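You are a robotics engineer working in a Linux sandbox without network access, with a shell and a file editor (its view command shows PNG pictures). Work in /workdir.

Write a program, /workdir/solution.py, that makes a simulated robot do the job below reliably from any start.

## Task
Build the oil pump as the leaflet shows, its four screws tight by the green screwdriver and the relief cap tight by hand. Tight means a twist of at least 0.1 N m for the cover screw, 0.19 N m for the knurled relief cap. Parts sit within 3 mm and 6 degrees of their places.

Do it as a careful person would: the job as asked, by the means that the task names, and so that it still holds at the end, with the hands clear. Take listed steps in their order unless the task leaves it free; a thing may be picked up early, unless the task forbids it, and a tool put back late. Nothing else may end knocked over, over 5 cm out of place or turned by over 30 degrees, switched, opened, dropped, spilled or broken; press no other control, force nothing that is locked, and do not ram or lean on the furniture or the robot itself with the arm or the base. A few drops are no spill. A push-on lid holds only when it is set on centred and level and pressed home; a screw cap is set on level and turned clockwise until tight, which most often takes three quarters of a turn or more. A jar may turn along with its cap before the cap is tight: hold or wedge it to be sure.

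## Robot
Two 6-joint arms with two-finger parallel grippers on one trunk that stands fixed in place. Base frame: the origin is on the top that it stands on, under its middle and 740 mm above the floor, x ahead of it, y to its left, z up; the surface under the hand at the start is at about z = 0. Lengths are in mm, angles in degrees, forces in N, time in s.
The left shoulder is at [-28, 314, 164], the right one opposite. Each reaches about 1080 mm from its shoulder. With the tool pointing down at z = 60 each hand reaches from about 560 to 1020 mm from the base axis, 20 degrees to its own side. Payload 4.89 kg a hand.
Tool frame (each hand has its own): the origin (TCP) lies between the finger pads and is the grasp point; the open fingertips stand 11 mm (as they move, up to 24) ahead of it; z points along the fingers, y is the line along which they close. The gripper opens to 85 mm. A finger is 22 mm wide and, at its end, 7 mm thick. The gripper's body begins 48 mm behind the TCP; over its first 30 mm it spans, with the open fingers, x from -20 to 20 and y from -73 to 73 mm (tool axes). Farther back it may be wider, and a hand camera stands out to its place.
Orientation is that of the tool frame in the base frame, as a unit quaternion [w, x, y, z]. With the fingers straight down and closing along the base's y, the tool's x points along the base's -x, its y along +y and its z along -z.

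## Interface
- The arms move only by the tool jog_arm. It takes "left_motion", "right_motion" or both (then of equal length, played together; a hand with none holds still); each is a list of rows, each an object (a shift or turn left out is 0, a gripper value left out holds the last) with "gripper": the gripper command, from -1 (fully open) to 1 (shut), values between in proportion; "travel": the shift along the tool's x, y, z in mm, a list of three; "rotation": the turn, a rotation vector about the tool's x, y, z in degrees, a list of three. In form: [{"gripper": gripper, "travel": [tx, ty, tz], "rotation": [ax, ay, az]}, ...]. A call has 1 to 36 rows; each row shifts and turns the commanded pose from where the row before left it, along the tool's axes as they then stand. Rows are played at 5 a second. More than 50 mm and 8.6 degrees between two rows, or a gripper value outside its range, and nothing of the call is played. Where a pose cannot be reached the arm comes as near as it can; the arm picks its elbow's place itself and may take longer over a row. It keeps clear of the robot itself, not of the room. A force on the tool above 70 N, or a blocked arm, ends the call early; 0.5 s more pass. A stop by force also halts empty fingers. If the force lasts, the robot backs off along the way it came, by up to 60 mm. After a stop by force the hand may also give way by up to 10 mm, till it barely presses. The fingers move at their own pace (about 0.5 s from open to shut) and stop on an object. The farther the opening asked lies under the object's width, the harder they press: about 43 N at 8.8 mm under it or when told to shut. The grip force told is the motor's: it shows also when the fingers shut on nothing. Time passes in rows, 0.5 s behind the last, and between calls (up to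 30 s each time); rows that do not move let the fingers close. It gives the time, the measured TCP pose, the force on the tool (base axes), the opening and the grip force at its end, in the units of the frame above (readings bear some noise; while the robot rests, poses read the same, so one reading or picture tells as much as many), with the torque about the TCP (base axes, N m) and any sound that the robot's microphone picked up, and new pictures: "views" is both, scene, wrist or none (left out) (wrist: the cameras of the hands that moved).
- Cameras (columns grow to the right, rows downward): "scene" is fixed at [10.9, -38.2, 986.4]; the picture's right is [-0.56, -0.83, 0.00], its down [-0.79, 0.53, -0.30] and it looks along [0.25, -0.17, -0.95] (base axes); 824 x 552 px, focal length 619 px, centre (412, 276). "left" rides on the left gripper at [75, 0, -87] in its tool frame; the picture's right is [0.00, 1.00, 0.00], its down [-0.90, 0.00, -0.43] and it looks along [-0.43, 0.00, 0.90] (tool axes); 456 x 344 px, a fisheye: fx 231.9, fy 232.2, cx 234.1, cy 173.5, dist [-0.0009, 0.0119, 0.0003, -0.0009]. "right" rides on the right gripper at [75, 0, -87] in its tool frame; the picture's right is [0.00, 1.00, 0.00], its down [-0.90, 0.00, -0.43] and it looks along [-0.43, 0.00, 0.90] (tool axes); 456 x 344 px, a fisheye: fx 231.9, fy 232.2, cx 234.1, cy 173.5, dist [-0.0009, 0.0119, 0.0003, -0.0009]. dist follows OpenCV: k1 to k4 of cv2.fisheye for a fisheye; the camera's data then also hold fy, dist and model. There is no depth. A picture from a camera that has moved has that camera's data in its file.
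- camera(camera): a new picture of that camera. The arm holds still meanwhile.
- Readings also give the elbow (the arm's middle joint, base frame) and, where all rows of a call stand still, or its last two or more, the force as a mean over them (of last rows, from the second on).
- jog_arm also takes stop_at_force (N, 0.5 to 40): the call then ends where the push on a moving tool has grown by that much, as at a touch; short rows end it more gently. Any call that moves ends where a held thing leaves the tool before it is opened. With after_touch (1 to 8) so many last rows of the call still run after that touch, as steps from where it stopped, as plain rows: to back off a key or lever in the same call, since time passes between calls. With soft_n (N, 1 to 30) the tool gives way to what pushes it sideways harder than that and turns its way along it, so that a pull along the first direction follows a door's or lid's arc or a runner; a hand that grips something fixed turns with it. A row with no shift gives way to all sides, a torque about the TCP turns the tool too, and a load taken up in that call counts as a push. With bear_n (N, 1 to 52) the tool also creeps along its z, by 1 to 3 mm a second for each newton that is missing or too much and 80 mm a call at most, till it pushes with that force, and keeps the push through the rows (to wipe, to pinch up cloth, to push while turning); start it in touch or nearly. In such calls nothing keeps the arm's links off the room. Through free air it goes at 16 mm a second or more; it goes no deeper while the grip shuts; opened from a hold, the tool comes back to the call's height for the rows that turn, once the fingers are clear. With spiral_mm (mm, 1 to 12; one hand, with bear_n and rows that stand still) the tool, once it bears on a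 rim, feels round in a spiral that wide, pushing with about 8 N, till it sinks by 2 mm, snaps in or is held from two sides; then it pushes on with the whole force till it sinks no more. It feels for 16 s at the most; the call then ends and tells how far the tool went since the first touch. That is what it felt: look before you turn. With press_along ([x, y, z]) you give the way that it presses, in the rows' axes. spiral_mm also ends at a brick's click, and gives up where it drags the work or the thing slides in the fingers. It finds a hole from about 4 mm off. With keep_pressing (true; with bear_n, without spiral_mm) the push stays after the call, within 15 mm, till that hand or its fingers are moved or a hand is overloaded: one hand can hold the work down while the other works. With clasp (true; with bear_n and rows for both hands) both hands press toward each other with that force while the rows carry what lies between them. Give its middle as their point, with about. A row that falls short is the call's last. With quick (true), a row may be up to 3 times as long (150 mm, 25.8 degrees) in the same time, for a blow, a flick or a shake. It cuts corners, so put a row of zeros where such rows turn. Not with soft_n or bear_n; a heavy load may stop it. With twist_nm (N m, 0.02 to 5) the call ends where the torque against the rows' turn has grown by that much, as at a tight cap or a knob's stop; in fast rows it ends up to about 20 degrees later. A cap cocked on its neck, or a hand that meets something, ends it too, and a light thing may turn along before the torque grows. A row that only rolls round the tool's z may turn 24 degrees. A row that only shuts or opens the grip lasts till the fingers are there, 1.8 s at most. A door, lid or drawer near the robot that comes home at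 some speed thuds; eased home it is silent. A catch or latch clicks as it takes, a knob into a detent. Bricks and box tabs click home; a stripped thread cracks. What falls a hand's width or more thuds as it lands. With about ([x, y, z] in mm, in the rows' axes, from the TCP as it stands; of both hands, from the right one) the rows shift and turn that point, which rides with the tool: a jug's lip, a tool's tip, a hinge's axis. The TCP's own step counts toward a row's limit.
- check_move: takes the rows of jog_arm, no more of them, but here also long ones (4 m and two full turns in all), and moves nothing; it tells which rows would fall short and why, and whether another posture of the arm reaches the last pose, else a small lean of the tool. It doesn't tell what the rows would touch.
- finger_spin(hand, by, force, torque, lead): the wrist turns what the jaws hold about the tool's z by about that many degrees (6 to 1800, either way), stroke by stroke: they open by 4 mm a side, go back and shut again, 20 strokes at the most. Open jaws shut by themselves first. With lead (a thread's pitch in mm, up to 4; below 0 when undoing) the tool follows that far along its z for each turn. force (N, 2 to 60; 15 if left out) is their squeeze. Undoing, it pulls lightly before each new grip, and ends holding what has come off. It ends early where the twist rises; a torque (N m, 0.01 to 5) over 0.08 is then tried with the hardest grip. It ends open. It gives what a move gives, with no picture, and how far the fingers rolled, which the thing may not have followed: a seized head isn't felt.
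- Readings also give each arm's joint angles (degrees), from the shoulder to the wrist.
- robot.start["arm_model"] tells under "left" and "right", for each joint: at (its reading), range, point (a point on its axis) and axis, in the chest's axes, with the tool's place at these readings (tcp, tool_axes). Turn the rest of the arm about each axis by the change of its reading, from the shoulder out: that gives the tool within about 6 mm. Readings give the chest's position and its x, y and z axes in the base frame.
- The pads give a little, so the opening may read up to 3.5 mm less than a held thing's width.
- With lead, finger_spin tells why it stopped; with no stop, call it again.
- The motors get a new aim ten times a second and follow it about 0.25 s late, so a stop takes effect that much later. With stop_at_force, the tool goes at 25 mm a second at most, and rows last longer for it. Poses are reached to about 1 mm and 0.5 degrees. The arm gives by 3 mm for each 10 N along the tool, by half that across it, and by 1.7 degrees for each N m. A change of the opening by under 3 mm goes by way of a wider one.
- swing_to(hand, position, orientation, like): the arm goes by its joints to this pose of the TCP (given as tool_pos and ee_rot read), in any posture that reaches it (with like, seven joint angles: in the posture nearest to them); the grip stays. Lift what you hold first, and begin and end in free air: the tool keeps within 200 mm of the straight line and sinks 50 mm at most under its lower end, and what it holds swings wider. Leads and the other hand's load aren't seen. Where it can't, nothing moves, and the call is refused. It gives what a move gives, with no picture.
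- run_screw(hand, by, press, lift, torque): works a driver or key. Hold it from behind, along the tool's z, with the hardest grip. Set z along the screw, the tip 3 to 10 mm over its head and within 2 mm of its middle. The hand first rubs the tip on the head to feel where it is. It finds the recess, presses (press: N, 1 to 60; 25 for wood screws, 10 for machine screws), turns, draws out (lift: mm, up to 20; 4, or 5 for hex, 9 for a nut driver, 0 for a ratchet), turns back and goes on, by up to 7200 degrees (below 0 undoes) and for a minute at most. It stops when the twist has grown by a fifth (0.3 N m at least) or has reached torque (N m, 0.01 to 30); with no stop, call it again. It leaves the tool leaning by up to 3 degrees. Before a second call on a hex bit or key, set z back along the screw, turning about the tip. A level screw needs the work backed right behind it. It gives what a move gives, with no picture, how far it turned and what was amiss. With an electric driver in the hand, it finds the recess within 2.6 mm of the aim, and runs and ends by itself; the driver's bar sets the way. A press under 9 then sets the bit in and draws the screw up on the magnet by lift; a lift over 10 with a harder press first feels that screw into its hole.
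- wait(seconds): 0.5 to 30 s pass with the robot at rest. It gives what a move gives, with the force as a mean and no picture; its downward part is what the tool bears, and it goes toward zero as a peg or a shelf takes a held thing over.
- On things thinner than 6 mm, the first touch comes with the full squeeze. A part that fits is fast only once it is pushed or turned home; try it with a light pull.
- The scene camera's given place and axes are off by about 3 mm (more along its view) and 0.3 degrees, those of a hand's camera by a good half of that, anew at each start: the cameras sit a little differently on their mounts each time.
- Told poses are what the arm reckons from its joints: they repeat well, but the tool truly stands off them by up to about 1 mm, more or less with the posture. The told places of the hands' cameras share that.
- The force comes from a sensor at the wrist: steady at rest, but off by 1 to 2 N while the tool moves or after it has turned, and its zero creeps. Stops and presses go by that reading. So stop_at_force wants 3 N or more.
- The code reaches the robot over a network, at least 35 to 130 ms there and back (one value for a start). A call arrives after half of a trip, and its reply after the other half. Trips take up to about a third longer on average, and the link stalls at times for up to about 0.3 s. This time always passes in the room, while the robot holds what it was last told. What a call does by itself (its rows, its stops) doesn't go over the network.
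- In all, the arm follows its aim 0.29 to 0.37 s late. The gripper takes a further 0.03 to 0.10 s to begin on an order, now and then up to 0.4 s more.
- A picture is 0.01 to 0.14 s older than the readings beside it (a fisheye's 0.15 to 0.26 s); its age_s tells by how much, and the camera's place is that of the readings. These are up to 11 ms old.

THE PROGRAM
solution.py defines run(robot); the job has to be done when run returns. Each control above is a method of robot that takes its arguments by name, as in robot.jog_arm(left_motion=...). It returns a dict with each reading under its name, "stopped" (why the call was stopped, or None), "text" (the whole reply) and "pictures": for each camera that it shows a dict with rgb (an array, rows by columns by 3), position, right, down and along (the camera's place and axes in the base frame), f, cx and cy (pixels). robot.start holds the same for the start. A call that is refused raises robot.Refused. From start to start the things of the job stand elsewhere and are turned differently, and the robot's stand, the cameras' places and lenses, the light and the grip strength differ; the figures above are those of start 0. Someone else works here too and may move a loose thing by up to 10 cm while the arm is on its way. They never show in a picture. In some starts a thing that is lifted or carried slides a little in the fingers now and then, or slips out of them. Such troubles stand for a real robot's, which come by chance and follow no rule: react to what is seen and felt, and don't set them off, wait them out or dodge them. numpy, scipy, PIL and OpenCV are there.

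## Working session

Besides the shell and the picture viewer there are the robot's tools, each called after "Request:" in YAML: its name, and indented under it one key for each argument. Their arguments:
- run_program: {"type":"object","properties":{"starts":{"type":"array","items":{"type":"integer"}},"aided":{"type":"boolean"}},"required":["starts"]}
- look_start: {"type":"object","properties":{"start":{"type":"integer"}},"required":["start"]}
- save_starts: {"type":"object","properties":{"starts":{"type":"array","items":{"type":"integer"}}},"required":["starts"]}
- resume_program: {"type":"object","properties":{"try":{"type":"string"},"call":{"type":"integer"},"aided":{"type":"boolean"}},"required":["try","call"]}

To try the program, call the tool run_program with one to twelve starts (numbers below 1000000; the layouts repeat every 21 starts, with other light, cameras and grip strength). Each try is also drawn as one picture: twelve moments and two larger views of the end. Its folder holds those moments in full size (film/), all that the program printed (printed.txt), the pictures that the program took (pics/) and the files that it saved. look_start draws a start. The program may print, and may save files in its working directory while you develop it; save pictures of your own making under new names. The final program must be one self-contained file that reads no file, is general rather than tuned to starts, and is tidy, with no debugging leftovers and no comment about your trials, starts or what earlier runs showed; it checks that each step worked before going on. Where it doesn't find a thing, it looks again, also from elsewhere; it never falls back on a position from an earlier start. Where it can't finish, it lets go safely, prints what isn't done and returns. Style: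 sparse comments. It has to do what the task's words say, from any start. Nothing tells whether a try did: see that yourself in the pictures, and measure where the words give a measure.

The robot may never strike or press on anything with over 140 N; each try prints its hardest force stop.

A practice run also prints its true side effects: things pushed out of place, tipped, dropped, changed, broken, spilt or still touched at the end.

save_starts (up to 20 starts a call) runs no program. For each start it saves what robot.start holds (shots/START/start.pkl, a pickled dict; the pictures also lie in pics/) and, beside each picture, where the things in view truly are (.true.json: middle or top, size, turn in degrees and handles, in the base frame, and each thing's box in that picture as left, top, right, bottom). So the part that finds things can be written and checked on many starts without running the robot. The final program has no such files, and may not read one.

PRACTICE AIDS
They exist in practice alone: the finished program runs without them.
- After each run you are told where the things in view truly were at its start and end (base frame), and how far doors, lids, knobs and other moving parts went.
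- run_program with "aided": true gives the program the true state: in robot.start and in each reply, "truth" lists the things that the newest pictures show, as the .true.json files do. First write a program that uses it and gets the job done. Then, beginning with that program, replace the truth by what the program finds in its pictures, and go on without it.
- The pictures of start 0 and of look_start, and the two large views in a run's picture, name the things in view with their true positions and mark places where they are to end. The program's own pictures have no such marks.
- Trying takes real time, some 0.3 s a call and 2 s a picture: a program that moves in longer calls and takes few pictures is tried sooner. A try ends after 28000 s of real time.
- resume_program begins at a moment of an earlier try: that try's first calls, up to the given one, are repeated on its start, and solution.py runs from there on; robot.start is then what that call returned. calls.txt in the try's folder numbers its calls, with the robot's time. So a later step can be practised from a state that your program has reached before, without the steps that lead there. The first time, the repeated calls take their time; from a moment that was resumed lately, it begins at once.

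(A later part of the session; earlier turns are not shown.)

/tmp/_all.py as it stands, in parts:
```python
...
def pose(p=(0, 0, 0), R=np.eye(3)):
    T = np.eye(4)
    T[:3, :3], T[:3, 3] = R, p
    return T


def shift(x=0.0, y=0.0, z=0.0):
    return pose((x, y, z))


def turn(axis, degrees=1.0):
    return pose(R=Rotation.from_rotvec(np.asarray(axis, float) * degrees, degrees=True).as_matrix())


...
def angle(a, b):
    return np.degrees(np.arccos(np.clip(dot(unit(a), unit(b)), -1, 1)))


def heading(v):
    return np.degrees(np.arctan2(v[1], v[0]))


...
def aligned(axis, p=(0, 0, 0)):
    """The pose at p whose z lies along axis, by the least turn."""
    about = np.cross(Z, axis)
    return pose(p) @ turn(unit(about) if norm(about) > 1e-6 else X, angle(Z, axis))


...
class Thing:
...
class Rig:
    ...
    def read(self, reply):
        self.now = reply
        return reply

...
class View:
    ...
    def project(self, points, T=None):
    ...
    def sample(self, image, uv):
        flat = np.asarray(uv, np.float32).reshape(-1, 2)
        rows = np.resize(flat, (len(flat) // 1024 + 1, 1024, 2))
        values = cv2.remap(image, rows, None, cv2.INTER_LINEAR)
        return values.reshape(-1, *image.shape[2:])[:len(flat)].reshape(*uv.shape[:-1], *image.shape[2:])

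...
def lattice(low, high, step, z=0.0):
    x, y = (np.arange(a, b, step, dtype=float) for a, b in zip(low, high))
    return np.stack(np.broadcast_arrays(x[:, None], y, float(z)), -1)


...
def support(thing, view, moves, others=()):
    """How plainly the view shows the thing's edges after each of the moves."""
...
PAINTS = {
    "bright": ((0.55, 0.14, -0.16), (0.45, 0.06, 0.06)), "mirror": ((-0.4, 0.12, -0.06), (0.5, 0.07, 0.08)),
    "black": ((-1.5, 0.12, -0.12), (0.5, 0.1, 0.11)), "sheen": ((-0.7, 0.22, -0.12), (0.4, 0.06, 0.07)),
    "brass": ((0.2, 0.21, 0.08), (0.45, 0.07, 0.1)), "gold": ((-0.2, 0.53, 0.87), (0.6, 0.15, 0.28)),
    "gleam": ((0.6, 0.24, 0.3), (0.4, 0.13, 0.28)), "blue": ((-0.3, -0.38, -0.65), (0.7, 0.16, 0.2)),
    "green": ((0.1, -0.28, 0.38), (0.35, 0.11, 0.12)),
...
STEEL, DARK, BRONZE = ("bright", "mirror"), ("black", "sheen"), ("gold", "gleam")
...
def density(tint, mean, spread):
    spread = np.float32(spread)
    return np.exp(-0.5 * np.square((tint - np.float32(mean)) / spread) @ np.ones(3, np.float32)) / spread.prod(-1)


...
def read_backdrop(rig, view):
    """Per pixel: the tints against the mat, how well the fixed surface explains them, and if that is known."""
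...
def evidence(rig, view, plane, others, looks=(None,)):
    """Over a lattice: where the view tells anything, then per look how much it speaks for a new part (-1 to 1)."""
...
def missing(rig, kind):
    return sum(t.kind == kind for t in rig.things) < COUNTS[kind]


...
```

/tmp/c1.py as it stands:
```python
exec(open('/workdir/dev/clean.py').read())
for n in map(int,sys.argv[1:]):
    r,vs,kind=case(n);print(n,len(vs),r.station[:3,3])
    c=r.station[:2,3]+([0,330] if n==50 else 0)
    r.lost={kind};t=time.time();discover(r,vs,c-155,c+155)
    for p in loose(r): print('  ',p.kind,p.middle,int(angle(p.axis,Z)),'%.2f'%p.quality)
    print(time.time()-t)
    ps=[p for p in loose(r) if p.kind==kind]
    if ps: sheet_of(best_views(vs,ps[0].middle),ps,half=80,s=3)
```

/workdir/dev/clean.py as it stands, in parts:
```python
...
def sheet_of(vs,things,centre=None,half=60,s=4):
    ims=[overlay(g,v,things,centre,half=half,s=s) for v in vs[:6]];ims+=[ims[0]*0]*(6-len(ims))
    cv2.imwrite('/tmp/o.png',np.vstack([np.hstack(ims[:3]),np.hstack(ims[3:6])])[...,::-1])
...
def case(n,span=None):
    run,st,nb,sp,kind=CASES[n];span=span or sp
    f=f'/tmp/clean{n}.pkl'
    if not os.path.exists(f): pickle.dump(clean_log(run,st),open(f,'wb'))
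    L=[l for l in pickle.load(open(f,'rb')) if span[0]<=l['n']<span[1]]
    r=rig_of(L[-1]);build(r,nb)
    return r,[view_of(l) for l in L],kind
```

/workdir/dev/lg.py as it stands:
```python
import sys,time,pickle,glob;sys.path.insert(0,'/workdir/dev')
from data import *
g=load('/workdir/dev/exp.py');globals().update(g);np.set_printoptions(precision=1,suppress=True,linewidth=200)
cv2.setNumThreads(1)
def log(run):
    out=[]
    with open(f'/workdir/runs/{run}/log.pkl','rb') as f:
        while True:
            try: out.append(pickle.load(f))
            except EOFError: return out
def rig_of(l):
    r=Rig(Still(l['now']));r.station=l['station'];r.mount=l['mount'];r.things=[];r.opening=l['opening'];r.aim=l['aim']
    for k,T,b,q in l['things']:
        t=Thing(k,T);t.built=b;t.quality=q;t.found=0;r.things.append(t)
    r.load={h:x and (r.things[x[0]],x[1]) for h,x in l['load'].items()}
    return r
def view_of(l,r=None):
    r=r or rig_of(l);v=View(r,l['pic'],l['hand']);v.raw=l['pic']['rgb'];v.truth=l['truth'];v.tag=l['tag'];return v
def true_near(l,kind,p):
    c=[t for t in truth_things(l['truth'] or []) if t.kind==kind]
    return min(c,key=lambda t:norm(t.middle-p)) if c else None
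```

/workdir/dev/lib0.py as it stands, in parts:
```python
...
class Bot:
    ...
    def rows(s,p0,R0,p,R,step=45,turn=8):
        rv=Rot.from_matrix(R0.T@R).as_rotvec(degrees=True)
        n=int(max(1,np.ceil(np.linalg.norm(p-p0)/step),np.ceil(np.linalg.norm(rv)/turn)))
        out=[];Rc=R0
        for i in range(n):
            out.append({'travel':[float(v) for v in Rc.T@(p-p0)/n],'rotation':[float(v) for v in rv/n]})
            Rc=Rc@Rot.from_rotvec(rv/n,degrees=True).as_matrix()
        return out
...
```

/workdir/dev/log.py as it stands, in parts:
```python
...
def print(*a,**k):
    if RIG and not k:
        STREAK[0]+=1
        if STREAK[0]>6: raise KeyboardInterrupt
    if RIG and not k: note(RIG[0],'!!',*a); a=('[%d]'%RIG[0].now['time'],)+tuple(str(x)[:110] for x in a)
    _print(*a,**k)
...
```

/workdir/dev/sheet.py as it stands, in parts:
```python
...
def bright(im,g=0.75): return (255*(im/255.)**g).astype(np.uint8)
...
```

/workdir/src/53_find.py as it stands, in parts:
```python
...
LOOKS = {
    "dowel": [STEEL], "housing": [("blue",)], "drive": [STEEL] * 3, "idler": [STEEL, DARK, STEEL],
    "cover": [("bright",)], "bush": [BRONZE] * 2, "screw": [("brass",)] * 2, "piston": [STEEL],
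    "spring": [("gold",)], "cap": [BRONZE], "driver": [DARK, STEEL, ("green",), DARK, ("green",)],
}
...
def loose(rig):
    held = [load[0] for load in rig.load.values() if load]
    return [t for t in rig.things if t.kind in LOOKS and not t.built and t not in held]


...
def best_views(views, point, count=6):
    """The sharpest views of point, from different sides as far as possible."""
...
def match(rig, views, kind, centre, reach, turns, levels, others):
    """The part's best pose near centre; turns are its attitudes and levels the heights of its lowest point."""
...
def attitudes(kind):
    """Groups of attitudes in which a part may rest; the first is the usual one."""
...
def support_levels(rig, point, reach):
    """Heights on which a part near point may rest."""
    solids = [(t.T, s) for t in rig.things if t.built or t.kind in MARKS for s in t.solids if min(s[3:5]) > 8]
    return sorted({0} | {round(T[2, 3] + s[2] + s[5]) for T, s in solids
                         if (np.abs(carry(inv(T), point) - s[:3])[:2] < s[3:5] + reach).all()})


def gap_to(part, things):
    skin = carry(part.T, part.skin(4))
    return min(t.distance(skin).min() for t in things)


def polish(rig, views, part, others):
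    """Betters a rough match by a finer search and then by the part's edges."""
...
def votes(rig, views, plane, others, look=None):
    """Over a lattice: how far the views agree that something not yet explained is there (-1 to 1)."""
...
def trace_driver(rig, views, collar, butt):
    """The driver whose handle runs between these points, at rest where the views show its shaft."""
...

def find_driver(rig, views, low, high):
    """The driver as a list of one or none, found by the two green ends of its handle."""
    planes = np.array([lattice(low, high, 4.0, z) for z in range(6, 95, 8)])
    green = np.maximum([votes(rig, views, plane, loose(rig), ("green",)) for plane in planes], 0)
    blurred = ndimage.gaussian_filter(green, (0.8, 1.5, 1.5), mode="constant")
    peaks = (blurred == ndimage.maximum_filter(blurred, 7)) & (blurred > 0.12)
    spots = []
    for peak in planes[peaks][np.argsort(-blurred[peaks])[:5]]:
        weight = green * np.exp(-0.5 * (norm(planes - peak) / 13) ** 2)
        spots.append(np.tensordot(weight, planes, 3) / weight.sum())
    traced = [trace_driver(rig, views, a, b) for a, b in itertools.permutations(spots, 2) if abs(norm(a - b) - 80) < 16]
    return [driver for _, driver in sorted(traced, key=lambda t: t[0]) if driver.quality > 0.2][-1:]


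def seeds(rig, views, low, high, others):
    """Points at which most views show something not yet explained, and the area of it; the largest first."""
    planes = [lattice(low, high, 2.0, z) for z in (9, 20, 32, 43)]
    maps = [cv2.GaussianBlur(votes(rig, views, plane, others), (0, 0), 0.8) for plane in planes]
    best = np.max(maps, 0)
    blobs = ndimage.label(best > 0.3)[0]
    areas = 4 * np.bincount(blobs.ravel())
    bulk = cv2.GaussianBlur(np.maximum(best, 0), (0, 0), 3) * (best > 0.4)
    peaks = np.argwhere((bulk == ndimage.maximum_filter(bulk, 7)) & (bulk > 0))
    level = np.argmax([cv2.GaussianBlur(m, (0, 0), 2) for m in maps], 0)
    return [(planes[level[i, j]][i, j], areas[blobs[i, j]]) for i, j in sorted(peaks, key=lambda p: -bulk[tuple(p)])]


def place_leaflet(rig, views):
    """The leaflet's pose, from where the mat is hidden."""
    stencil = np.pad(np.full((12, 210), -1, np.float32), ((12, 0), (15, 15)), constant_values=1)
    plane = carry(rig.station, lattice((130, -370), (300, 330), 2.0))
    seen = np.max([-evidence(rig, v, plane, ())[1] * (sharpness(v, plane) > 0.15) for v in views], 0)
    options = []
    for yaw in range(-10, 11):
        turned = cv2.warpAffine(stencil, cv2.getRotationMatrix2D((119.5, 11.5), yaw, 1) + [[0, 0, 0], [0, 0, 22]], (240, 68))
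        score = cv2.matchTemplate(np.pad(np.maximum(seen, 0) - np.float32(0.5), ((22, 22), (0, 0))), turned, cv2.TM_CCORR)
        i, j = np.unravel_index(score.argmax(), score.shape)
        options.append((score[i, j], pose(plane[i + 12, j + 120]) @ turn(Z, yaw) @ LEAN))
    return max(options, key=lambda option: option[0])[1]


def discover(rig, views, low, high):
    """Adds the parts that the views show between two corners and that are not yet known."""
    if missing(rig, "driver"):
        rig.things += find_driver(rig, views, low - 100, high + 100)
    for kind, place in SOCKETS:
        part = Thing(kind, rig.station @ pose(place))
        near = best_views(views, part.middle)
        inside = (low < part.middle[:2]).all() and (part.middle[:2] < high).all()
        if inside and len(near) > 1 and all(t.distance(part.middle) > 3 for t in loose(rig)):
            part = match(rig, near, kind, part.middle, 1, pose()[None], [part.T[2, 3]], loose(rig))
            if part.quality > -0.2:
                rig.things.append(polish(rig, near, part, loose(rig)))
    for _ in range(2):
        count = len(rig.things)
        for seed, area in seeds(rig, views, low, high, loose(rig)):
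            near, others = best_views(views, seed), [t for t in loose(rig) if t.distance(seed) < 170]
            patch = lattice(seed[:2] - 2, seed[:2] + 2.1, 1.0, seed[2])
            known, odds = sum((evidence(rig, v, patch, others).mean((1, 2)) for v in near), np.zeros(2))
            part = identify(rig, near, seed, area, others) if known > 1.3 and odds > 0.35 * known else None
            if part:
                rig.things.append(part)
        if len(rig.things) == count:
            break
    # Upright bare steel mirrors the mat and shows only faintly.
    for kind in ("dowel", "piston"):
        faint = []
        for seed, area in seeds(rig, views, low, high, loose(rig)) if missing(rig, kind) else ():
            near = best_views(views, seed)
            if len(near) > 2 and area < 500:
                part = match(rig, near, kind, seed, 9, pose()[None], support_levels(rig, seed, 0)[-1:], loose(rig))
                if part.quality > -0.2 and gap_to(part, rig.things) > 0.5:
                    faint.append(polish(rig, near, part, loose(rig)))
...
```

View /tmp/o.png

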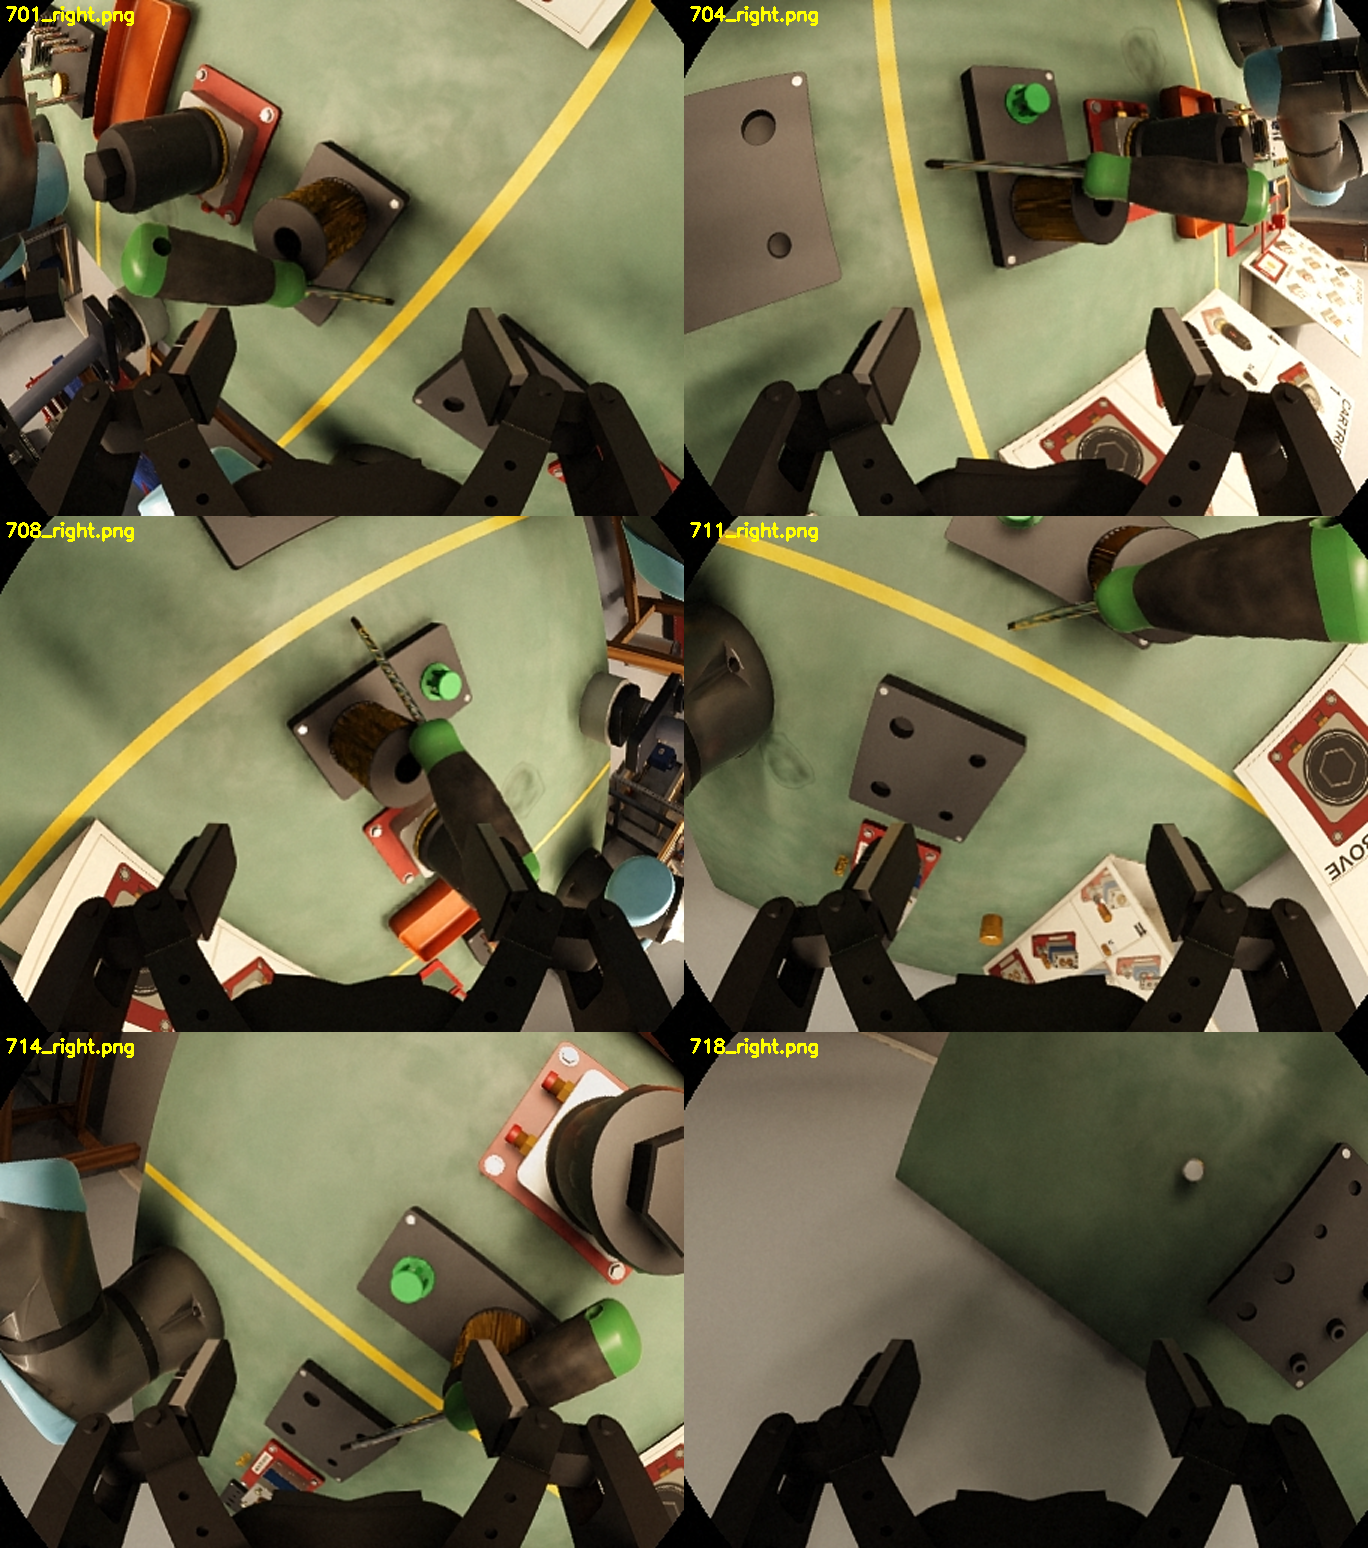

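```bash
cd /workdir; export OMP_NUM_THREADS=1; sed -i 's/for z in range(6, 95, 8)\])/for z in range(6, 200 if "driver" in rig.lost else 95, 8)])/' src/53_find.py; cat > /tmp/c4.py <<'E'
exec(open('/workdir/dev/clean.py').read())
r,vs,kind=case(50,(701,717));r.lost={'driver'}
ot=g['trace_driver']
def tr_(*a):
    x=ot(*a);print('      ',a[2],a[3],'%.2f q %.2f'%(x[0],x[1].quality),x[1].T[:3,3],angle(x[1].axis,Z));return x
g['trace_driver']=tr_
c=r.station[:2,3]+[0,330]
t=time.time();d=find_driver(r,vs,c-255,c+255);print(time.time()-t,d)
if d: sheet_of(vs,d,half=120,s=2)
E
python3 /tmp/c4.py
```

```text
1.4900414943695068 []
```

```bash
cd /workdir; export OMP_NUM_THREADS=1; cat > /tmp/c5.py <<'E'
exec(open('/workdir/dev/clean.py').read())
r,vs,kind=case(50,(701,717));r.lost={'driver'}
ims=[]
for v in vs:
    b=read_backdrop(r,v);tint=b[...,:3];ground=np.exp(b[...,3])
    fits={n:density(tint,*p) for n,p in PAINTS.items()}
    rival=ground/3+.06*sum(fits.values())+1
    e=np.clip(np.log((fits['green']+1)/rival)/2.3,-1,1)
    im=v.raw//2;im[...,0]=np.where(e>0,e*255,im[...,0]);im[...,2]=np.where(b[...,4]>.5,im[...,2],160);ims.append(im)
ims+=[ims[0]*0]*(6-len(ims))
cv2.imwrite('/tmp/o.png',np.vstack([np.hstack(ims[:3]),np.hstack(ims[3:6])])[...,::-1])
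E
python3 /tmp/c5.py
```

```text
(no output)
```

View /tmp/o.png

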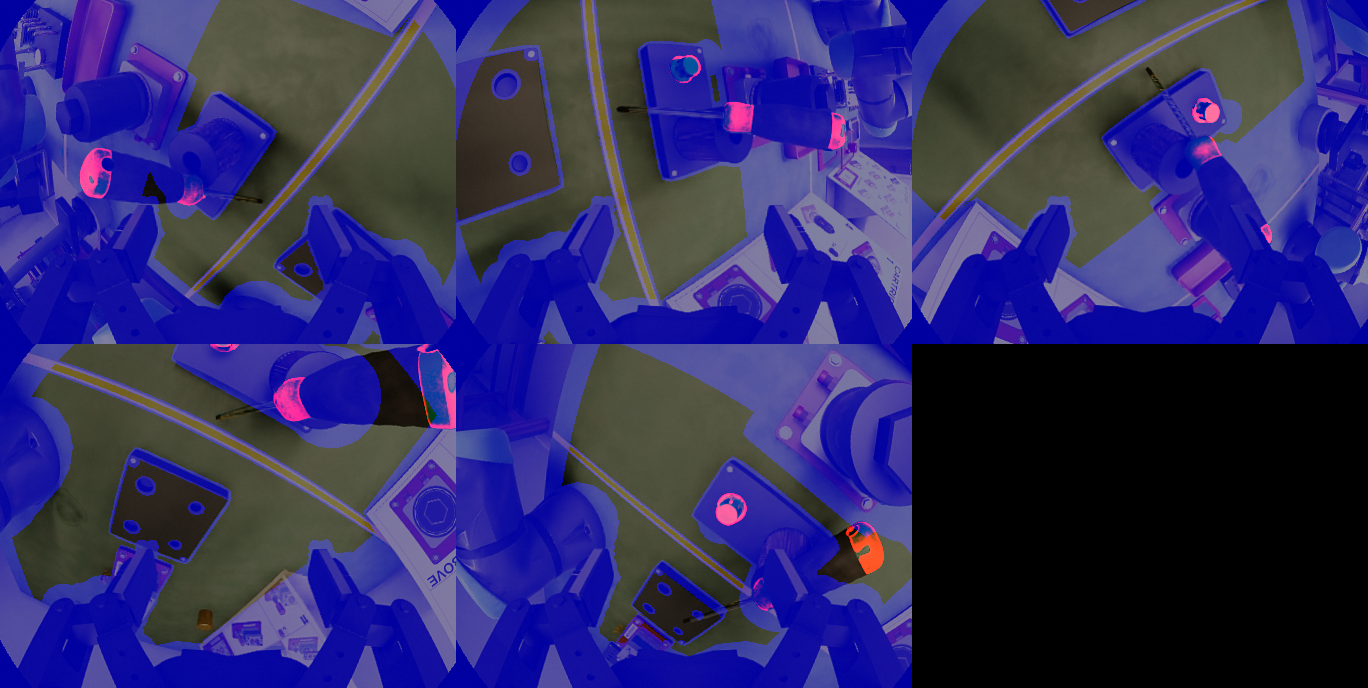

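```bash
cd /workdir; export OMP_NUM_THREADS=1; python3 - <<'E'
p='src/53_find.py';s=open(p).read()
s=s.replace('''def find_driver(rig, views, low, high):
    """The driver as a list of one or none, found by the two green ends of its handle."""
    planes = np.array([lattice(low, high, 4.0, z) for z in range(6, 200 if "driver" in rig.lost else 95, 8)])
''','''def trusting(rig, view):
    """The view with all its free pixels taken as telling, whatever lies behind them."""
    view = copy.copy(view)
    view.backdrop = np.dstack([read_backdrop(rig, view)[..., :4], view.free]).astype(np.float32)
    return view


def find_driver(rig, views, low, high, top=95):
    """The driver as a list of one or none, found by the two green ends of its handle."""
    planes = np.array([lattice(low, high, 4.0, z) for z in range(6, top, 8)])
''')
s=s.replace('''        rig.things += find_driver(rig, views, low - 100, high + 100)
''','''        rig.things += find_driver(rig, views, low - 100, high + 100)
    if missing(rig, "driver") and "driver" in rig.lost:
        rig.things += find_driver(rig, [trusting(rig, view) for view in views], low - 100, high + 100, 200)
''')
open(p,'w').write(s)
E
sed -i 's/d=find_driver(r,vs,c-255,c+255)/d=find_driver(r,[trusting(r,v) for v in vs],c-255,c+255,200)/' /tmp/c4.py; python3 /tmp/c4.py
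```

```text
       [ 343.2 -165.   159.5] [ 320.6 -212.3   91.1] -1.03 q 0.28 [373.3 -68.9 200.1] 124.53436737624598
       [ 261.5 -198.9   27.7] [ 320.6 -212.3   91.1] -2.07 q -0.08 [ 162.8 -158.2  -15. ] 61.75458015404021
       [ 320.6 -212.3   91.1] [ 343.2 -165.   159.5] -0.55 q 0.20 [ 267.1 -286.3   11.5] 49.465647533685264
       [ 320.6 -212.3   91.1] [ 261.5 -198.9   27.7] -1.32 q -0.22 [ 352.9 -233.1  194. ] 154.24539301840534
6.703315734863281 [<Thing object at 0x7f783e11f540>]
```

View /tmp/o.png

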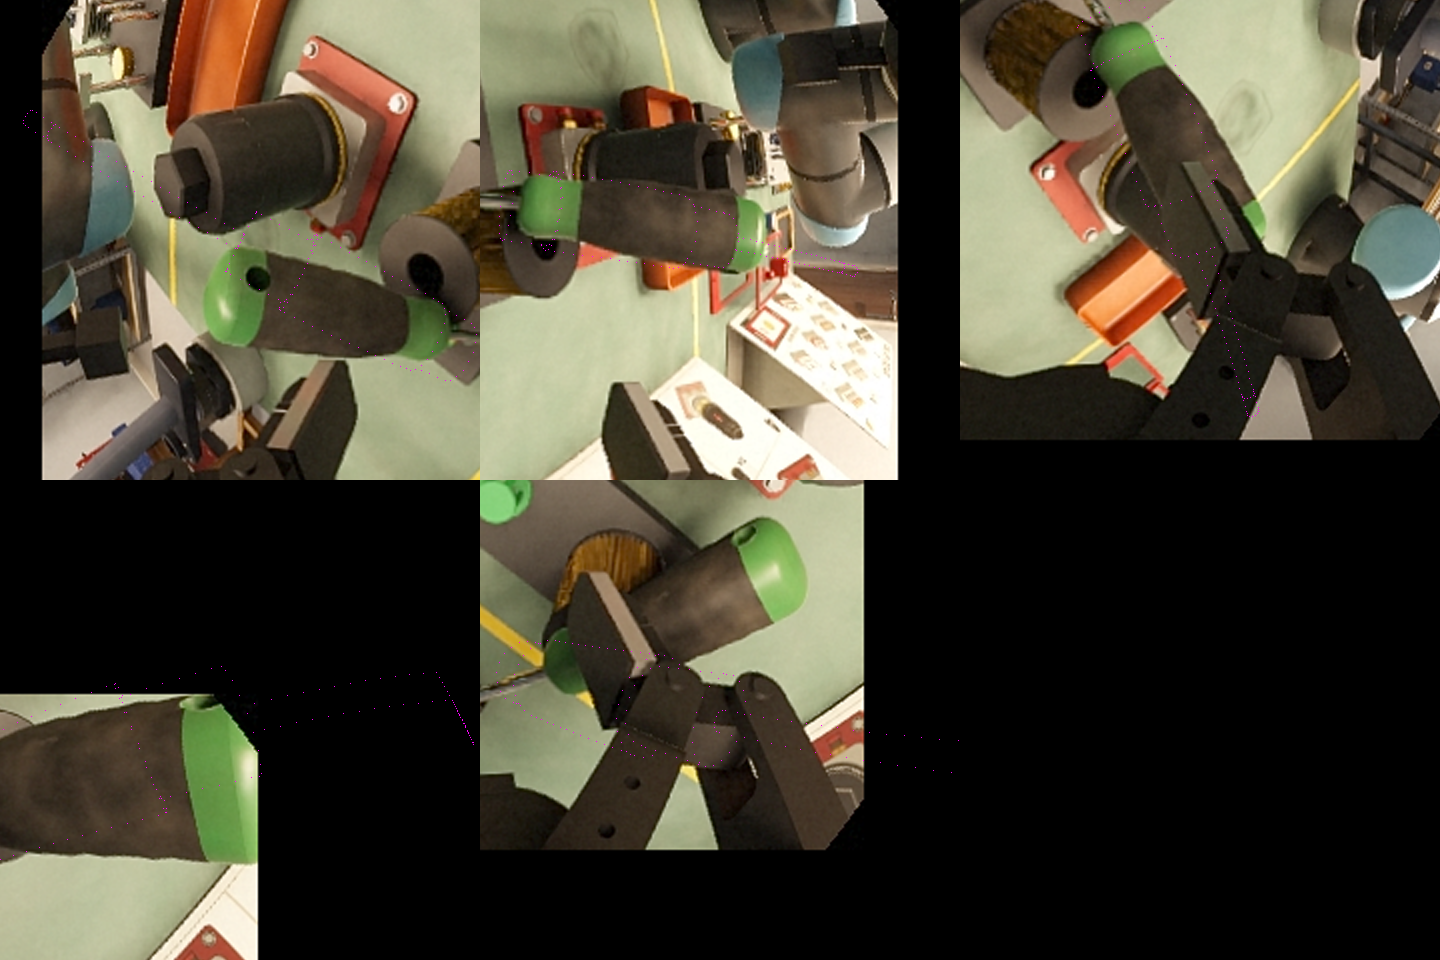

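```bash
cd /workdir; export OMP_NUM_THREADS=1; python3 - <<'E'
p='src/53_find.py';s=open(p).read()
s=s.replace('''def trusting(rig, view):''','''def trace_leaning(rig, views, collar, butt):
    """The driver whose handle runs between these points, whatever it leans on."""
    driver = Thing("driver", aligned(butt - collar, (collar + butt) / 2) @ shift(z=-155))
    driver.askew = True
    driver = polish(rig, best_views(views, driver.middle), driver, loose(rig))
    driver.T = pose(driver.T[:3, 3]) @ turn(Z, heading(driver.axis)) @ turn(Y, angle(driver.axis, Z))
    return driver.quality, driver


def trusting(rig, view):''')
s=s.replace('''def find_driver(rig, views, low, high, top=95):''','''def find_driver(rig, views, low, high, trace=trace_driver, top=95):''')
s=s.replace("traced = [trace_driver(rig, views, a, b) for","traced = [trace(rig, views, a, b) for")
s=s.replace("low - 100, high + 100, 200)","low - 100, high + 100, trace_leaning, 200)")
open(p,'w').write(s)
E
cat > /tmp/c4.py <<'E'
exec(open('/workdir/dev/clean.py').read())
r,vs,kind=case(50,(int(sys.argv[1]),int(sys.argv[2])));r.lost={'driver'}
def tr_(*a):
    x=trace_leaning(*a);print('      ',a[2],a[3],'%.2f q %.2f'%(x[0],x[1].quality),x[1].T[:3,3],angle(x[1].axis,Z));return x
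c=r.station[:2,3]+[0,330]
t=time.time();d=find_driver(r,[trusting(r,v) for v in vs],c-255,c+255,tr_,200);print(time.time()-t,d)
if d: sheet_of(best_views(vs,d[0].middle),d,half=80,s=3,centre=d[0].middle)
E
python3 /tmp/c4.py 717 860; python3 /tmp/c4.py 701 717
```

```text
9.236995220184326 []
       [ 343.2 -165.   159.5] [ 320.6 -212.3   91.1] 0.43 q 0.43 [ 353.1 -110.4  262.8] 150.18812873671934
       [ 261.5 -198.9   27.7] [ 320.6 -212.3   91.1] 0.03 q 0.03 [ 178.8 -201.2    2. ] 55.93273886347906
       [ 320.6 -212.3   91.1] [ 343.2 -165.   159.5] 0.52 q 0.52 [ 295.7 -270.4    1.4] 36.18256469902576
       [ 320.6 -212.3   91.1] [ 261.5 -198.9   27.7] 0.14 q 0.14 [ 386.3 -226.9  175.9] 145.0297691669481
8.588991165161133 [<Thing object at 0x7f6d2531f960>]
```

View /tmp/o.png

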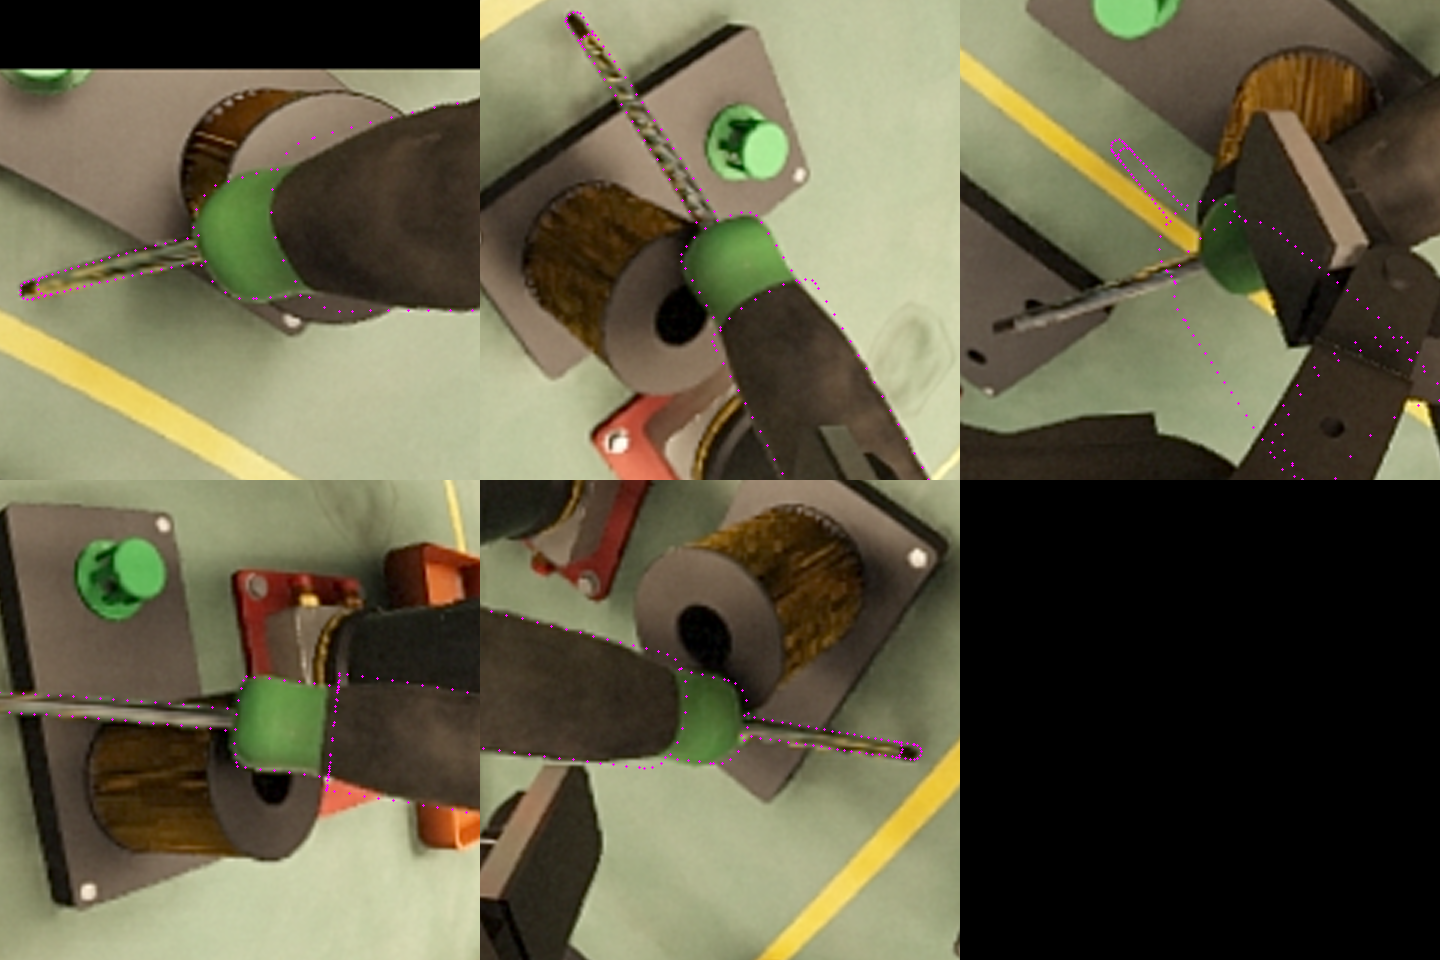

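```bash
cd /workdir; export OMP_NUM_THREADS=1; cat > /tmp/c6.py <<'E'
exec(open('/workdir/dev/clean.py').read())
r,vs,kind=case(47)
p=np.array([291,-518,32.]);near=best_views(vs,p,6);rows=[]
plane=lattice(p[:2]-45,p[:2]+45,.3,32)
for v in near:
    e=evidence(r,v,plane,[],[STEEL]);e0=evidence(r,v,plane,[])
    im=v.sample(bright(v.raw),v.project(plane))
    def col(e): return np.dstack([np.clip(e[1],0,1)*255,np.clip(-e[1],0,1)*120,(1-e[0])*160]).astype(np.uint8)
    rows.append(np.vstack([im,col(e),col(e0)]))
cv2.imwrite('/tmp/o.png',np.hstack(rows)[...,::-1])
E
python3 /tmp/c6.py
```

```text
(no output)
```

View /tmp/o.png

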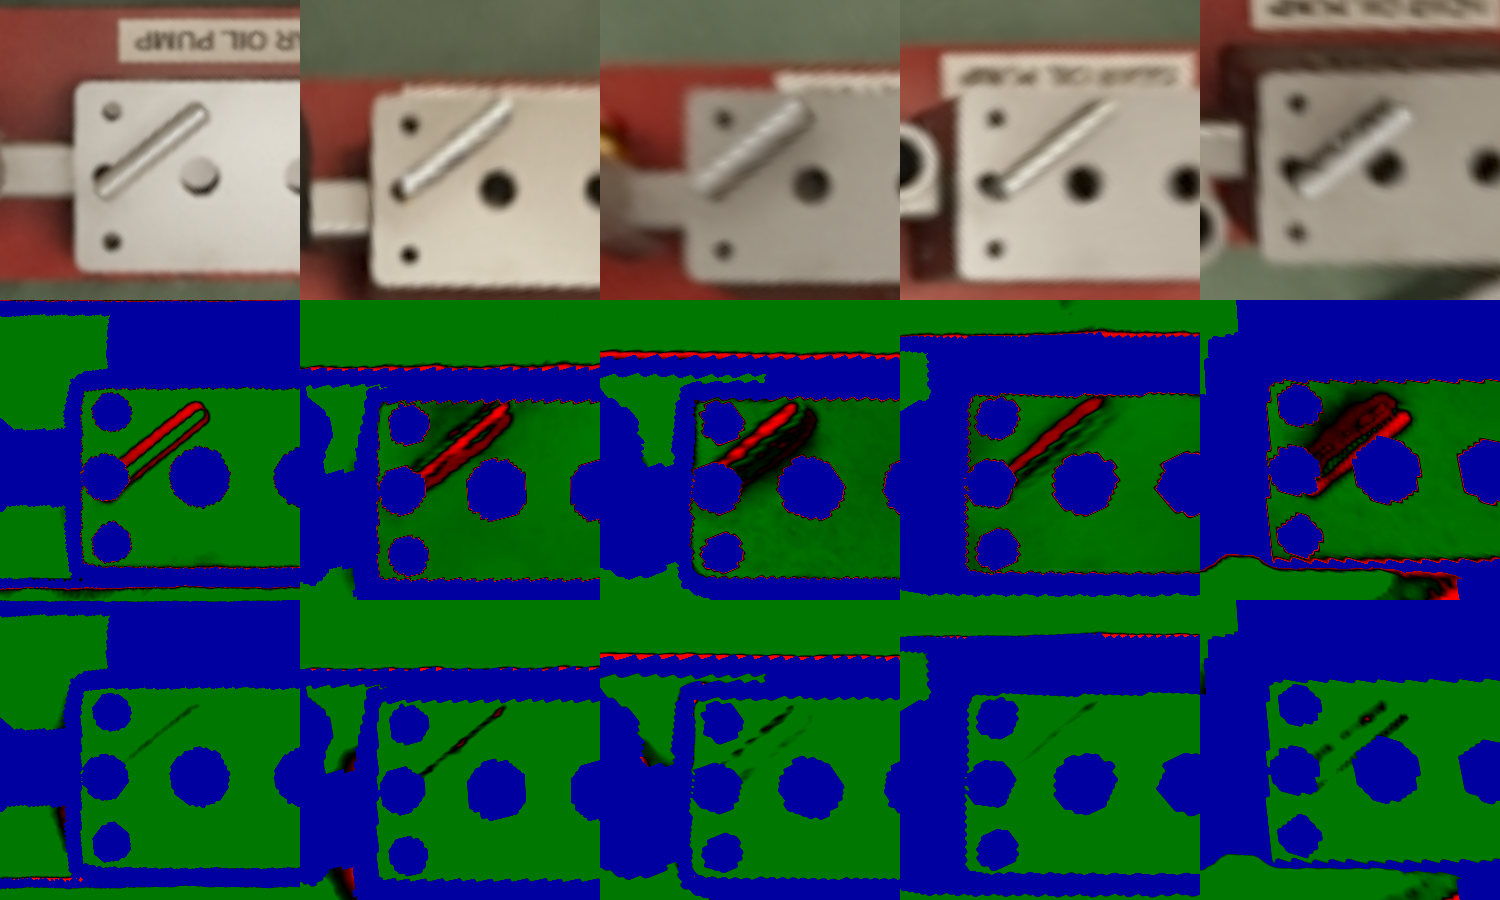

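```bash
cd /workdir; export OMP_NUM_THREADS=1; python3 - <<'E'
p='src/53_find.py';s=open(p).read()
s=s.replace('''def seeds(rig, views, low, high, others):
    """Points at which most views show something not yet explained, and the area of it; the largest first."""
    planes = [lattice(low, high, 2.0, z) for z in (9, 20, 32, 43)]
    maps = [cv2.GaussianBlur(votes(rig, views, plane, others), (0, 0), 0.8) for plane in planes]
''','''def seeds(rig, views, low, high, others, look=None):
    """Points at which most views show something not yet explained, and the area of it; the largest first."""
    planes = [lattice(low, high, 2.0, z) for z in (9, 20, 32, 43) + (54, 65) * bool(rig.lost)]
    maps = [cv2.GaussianBlur(votes(rig, views, plane, others, look), (0, 0), 0.8) + 0.2 * bool(look) for plane in planes]
''')
s=s.replace('''def place_leaflet(''','''def hunt(rig, views, kind, low, high):
    """A lost part that hardly stands out from its ground, as a list of one or none; its edges have to show."""
    found, reach = [], 0.8 * Thing(kind, pose()).radius + 5
    for seed, _ in seeds(rig, views, low, high, loose(rig), LOOKS[kind][len(LOOKS[kind]) // 2])[:14]:
        near, levels = best_views(views, seed), support_levels(rig, seed, reach / 2)
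        for turns in attitudes(kind) if len(near) > 2 else ():
            part = match(rig, near, kind, seed, reach, turns, levels, loose(rig))
            if part.quality > -0.15:
                part = polish(rig, near, part, loose(rig))
                outline = np.mean([support(part, view, pose()[None], rig.things) for view in near])
                DBG and print('      hunt',kind,seed,part.middle,int(angle(part.axis,Z)),'q %.2f out %.2f gap %.1f'%(part.quality,outline,gap_to(part, rig.things)))
                if outline > 0.12 and gap_to(part, rig.things) > -2.5:
                    found.append((part.quality + 3 * outline, part))
    return [part for _, part in sorted(found, key=lambda f: f[0])[-1:]]


DBG=1
def place_leaflet(''')
s=s.replace('''    # Upright bare steel mirrors''','''    for kind in rig.lost:
        if missing(rig, kind) and kind != "driver":
            rig.things += hunt(rig, views, kind, low, high)
    # Upright bare steel mirrors''')
open(p,'w').write(s)
E
python3 /tmp/c1.py 47
```

```text
47 10 [ 300.1 -487.    -0.1]
      hunt dowel [ 175.1 -396.     9. ] [ 200.4 -398.7    6.1] 96 q 0.08 out -0.03 gap -5.3
      hunt dowel [ 203.1 -412.    32. ] [ 204.  -407.3   20.5] 0 q 0.13 out 0.02 gap -5.4
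      hunt dowel [ 203.1 -412.    32. ] [ 208.8 -402.6    8.2] 102 q 0.15 out -0.05 gap -8.3
      hunt dowel [ 421.1 -432.    20. ] [ 421.9 -435.7   20.5] 0 q -0.06 out -0.01 gap -4.5
      hunt dowel [ 421.1 -432.    20. ] [ 409.7 -442.7    8. ] 89 q 0.12 out 0.05 gap -5.2
      hunt dowel [ 395.1 -448.     9. ] [ 395.8 -448.9   20.5] 0 q -0.08 out -0.05 gap -4.5
      hunt dowel [ 395.1 -448.     9. ] [ 409.3 -442.8    8. ] 89 q 0.12 out 0.04 gap -5.2
      hunt dowel [ 223.1 -392.     9. ] [ 208.5 -411.    20.5] 0 q 0.06 out 0.01 gap -4.8
      hunt dowel [ 223.1 -392.     9. ] [ 210.9 -401.     7.9] 90 q 0.08 out 0.00 gap -7.2
      hunt dowel [ 265.1 -526.     9. ] [ 290.5 -517.4   30.1] 89 q 0.02 out 0.27 gap -1.7
      hunt dowel [ 281.1 -508.    32. ] [ 290.7 -517.8   30.1] 89 q 0.03 out 0.27 gap -1.6
   driver [ 449.2 -718.5   11.5] 84 0.54
   cover [ 407.7 -443.3    6. ] 0 0.80
   cap [ 439.2 -562.1   19. ] 0 0.81
   housing [ 423.1 -316.5    9. ] 0 0.85
   idler [ 208.2 -402.2   18.6] 89 0.64
   screw [ 373.5 -634.2   20. ] 0 0.57
   dowel [ 290.5 -517.4   30.1] 89 0.02
17.95610785484314
```

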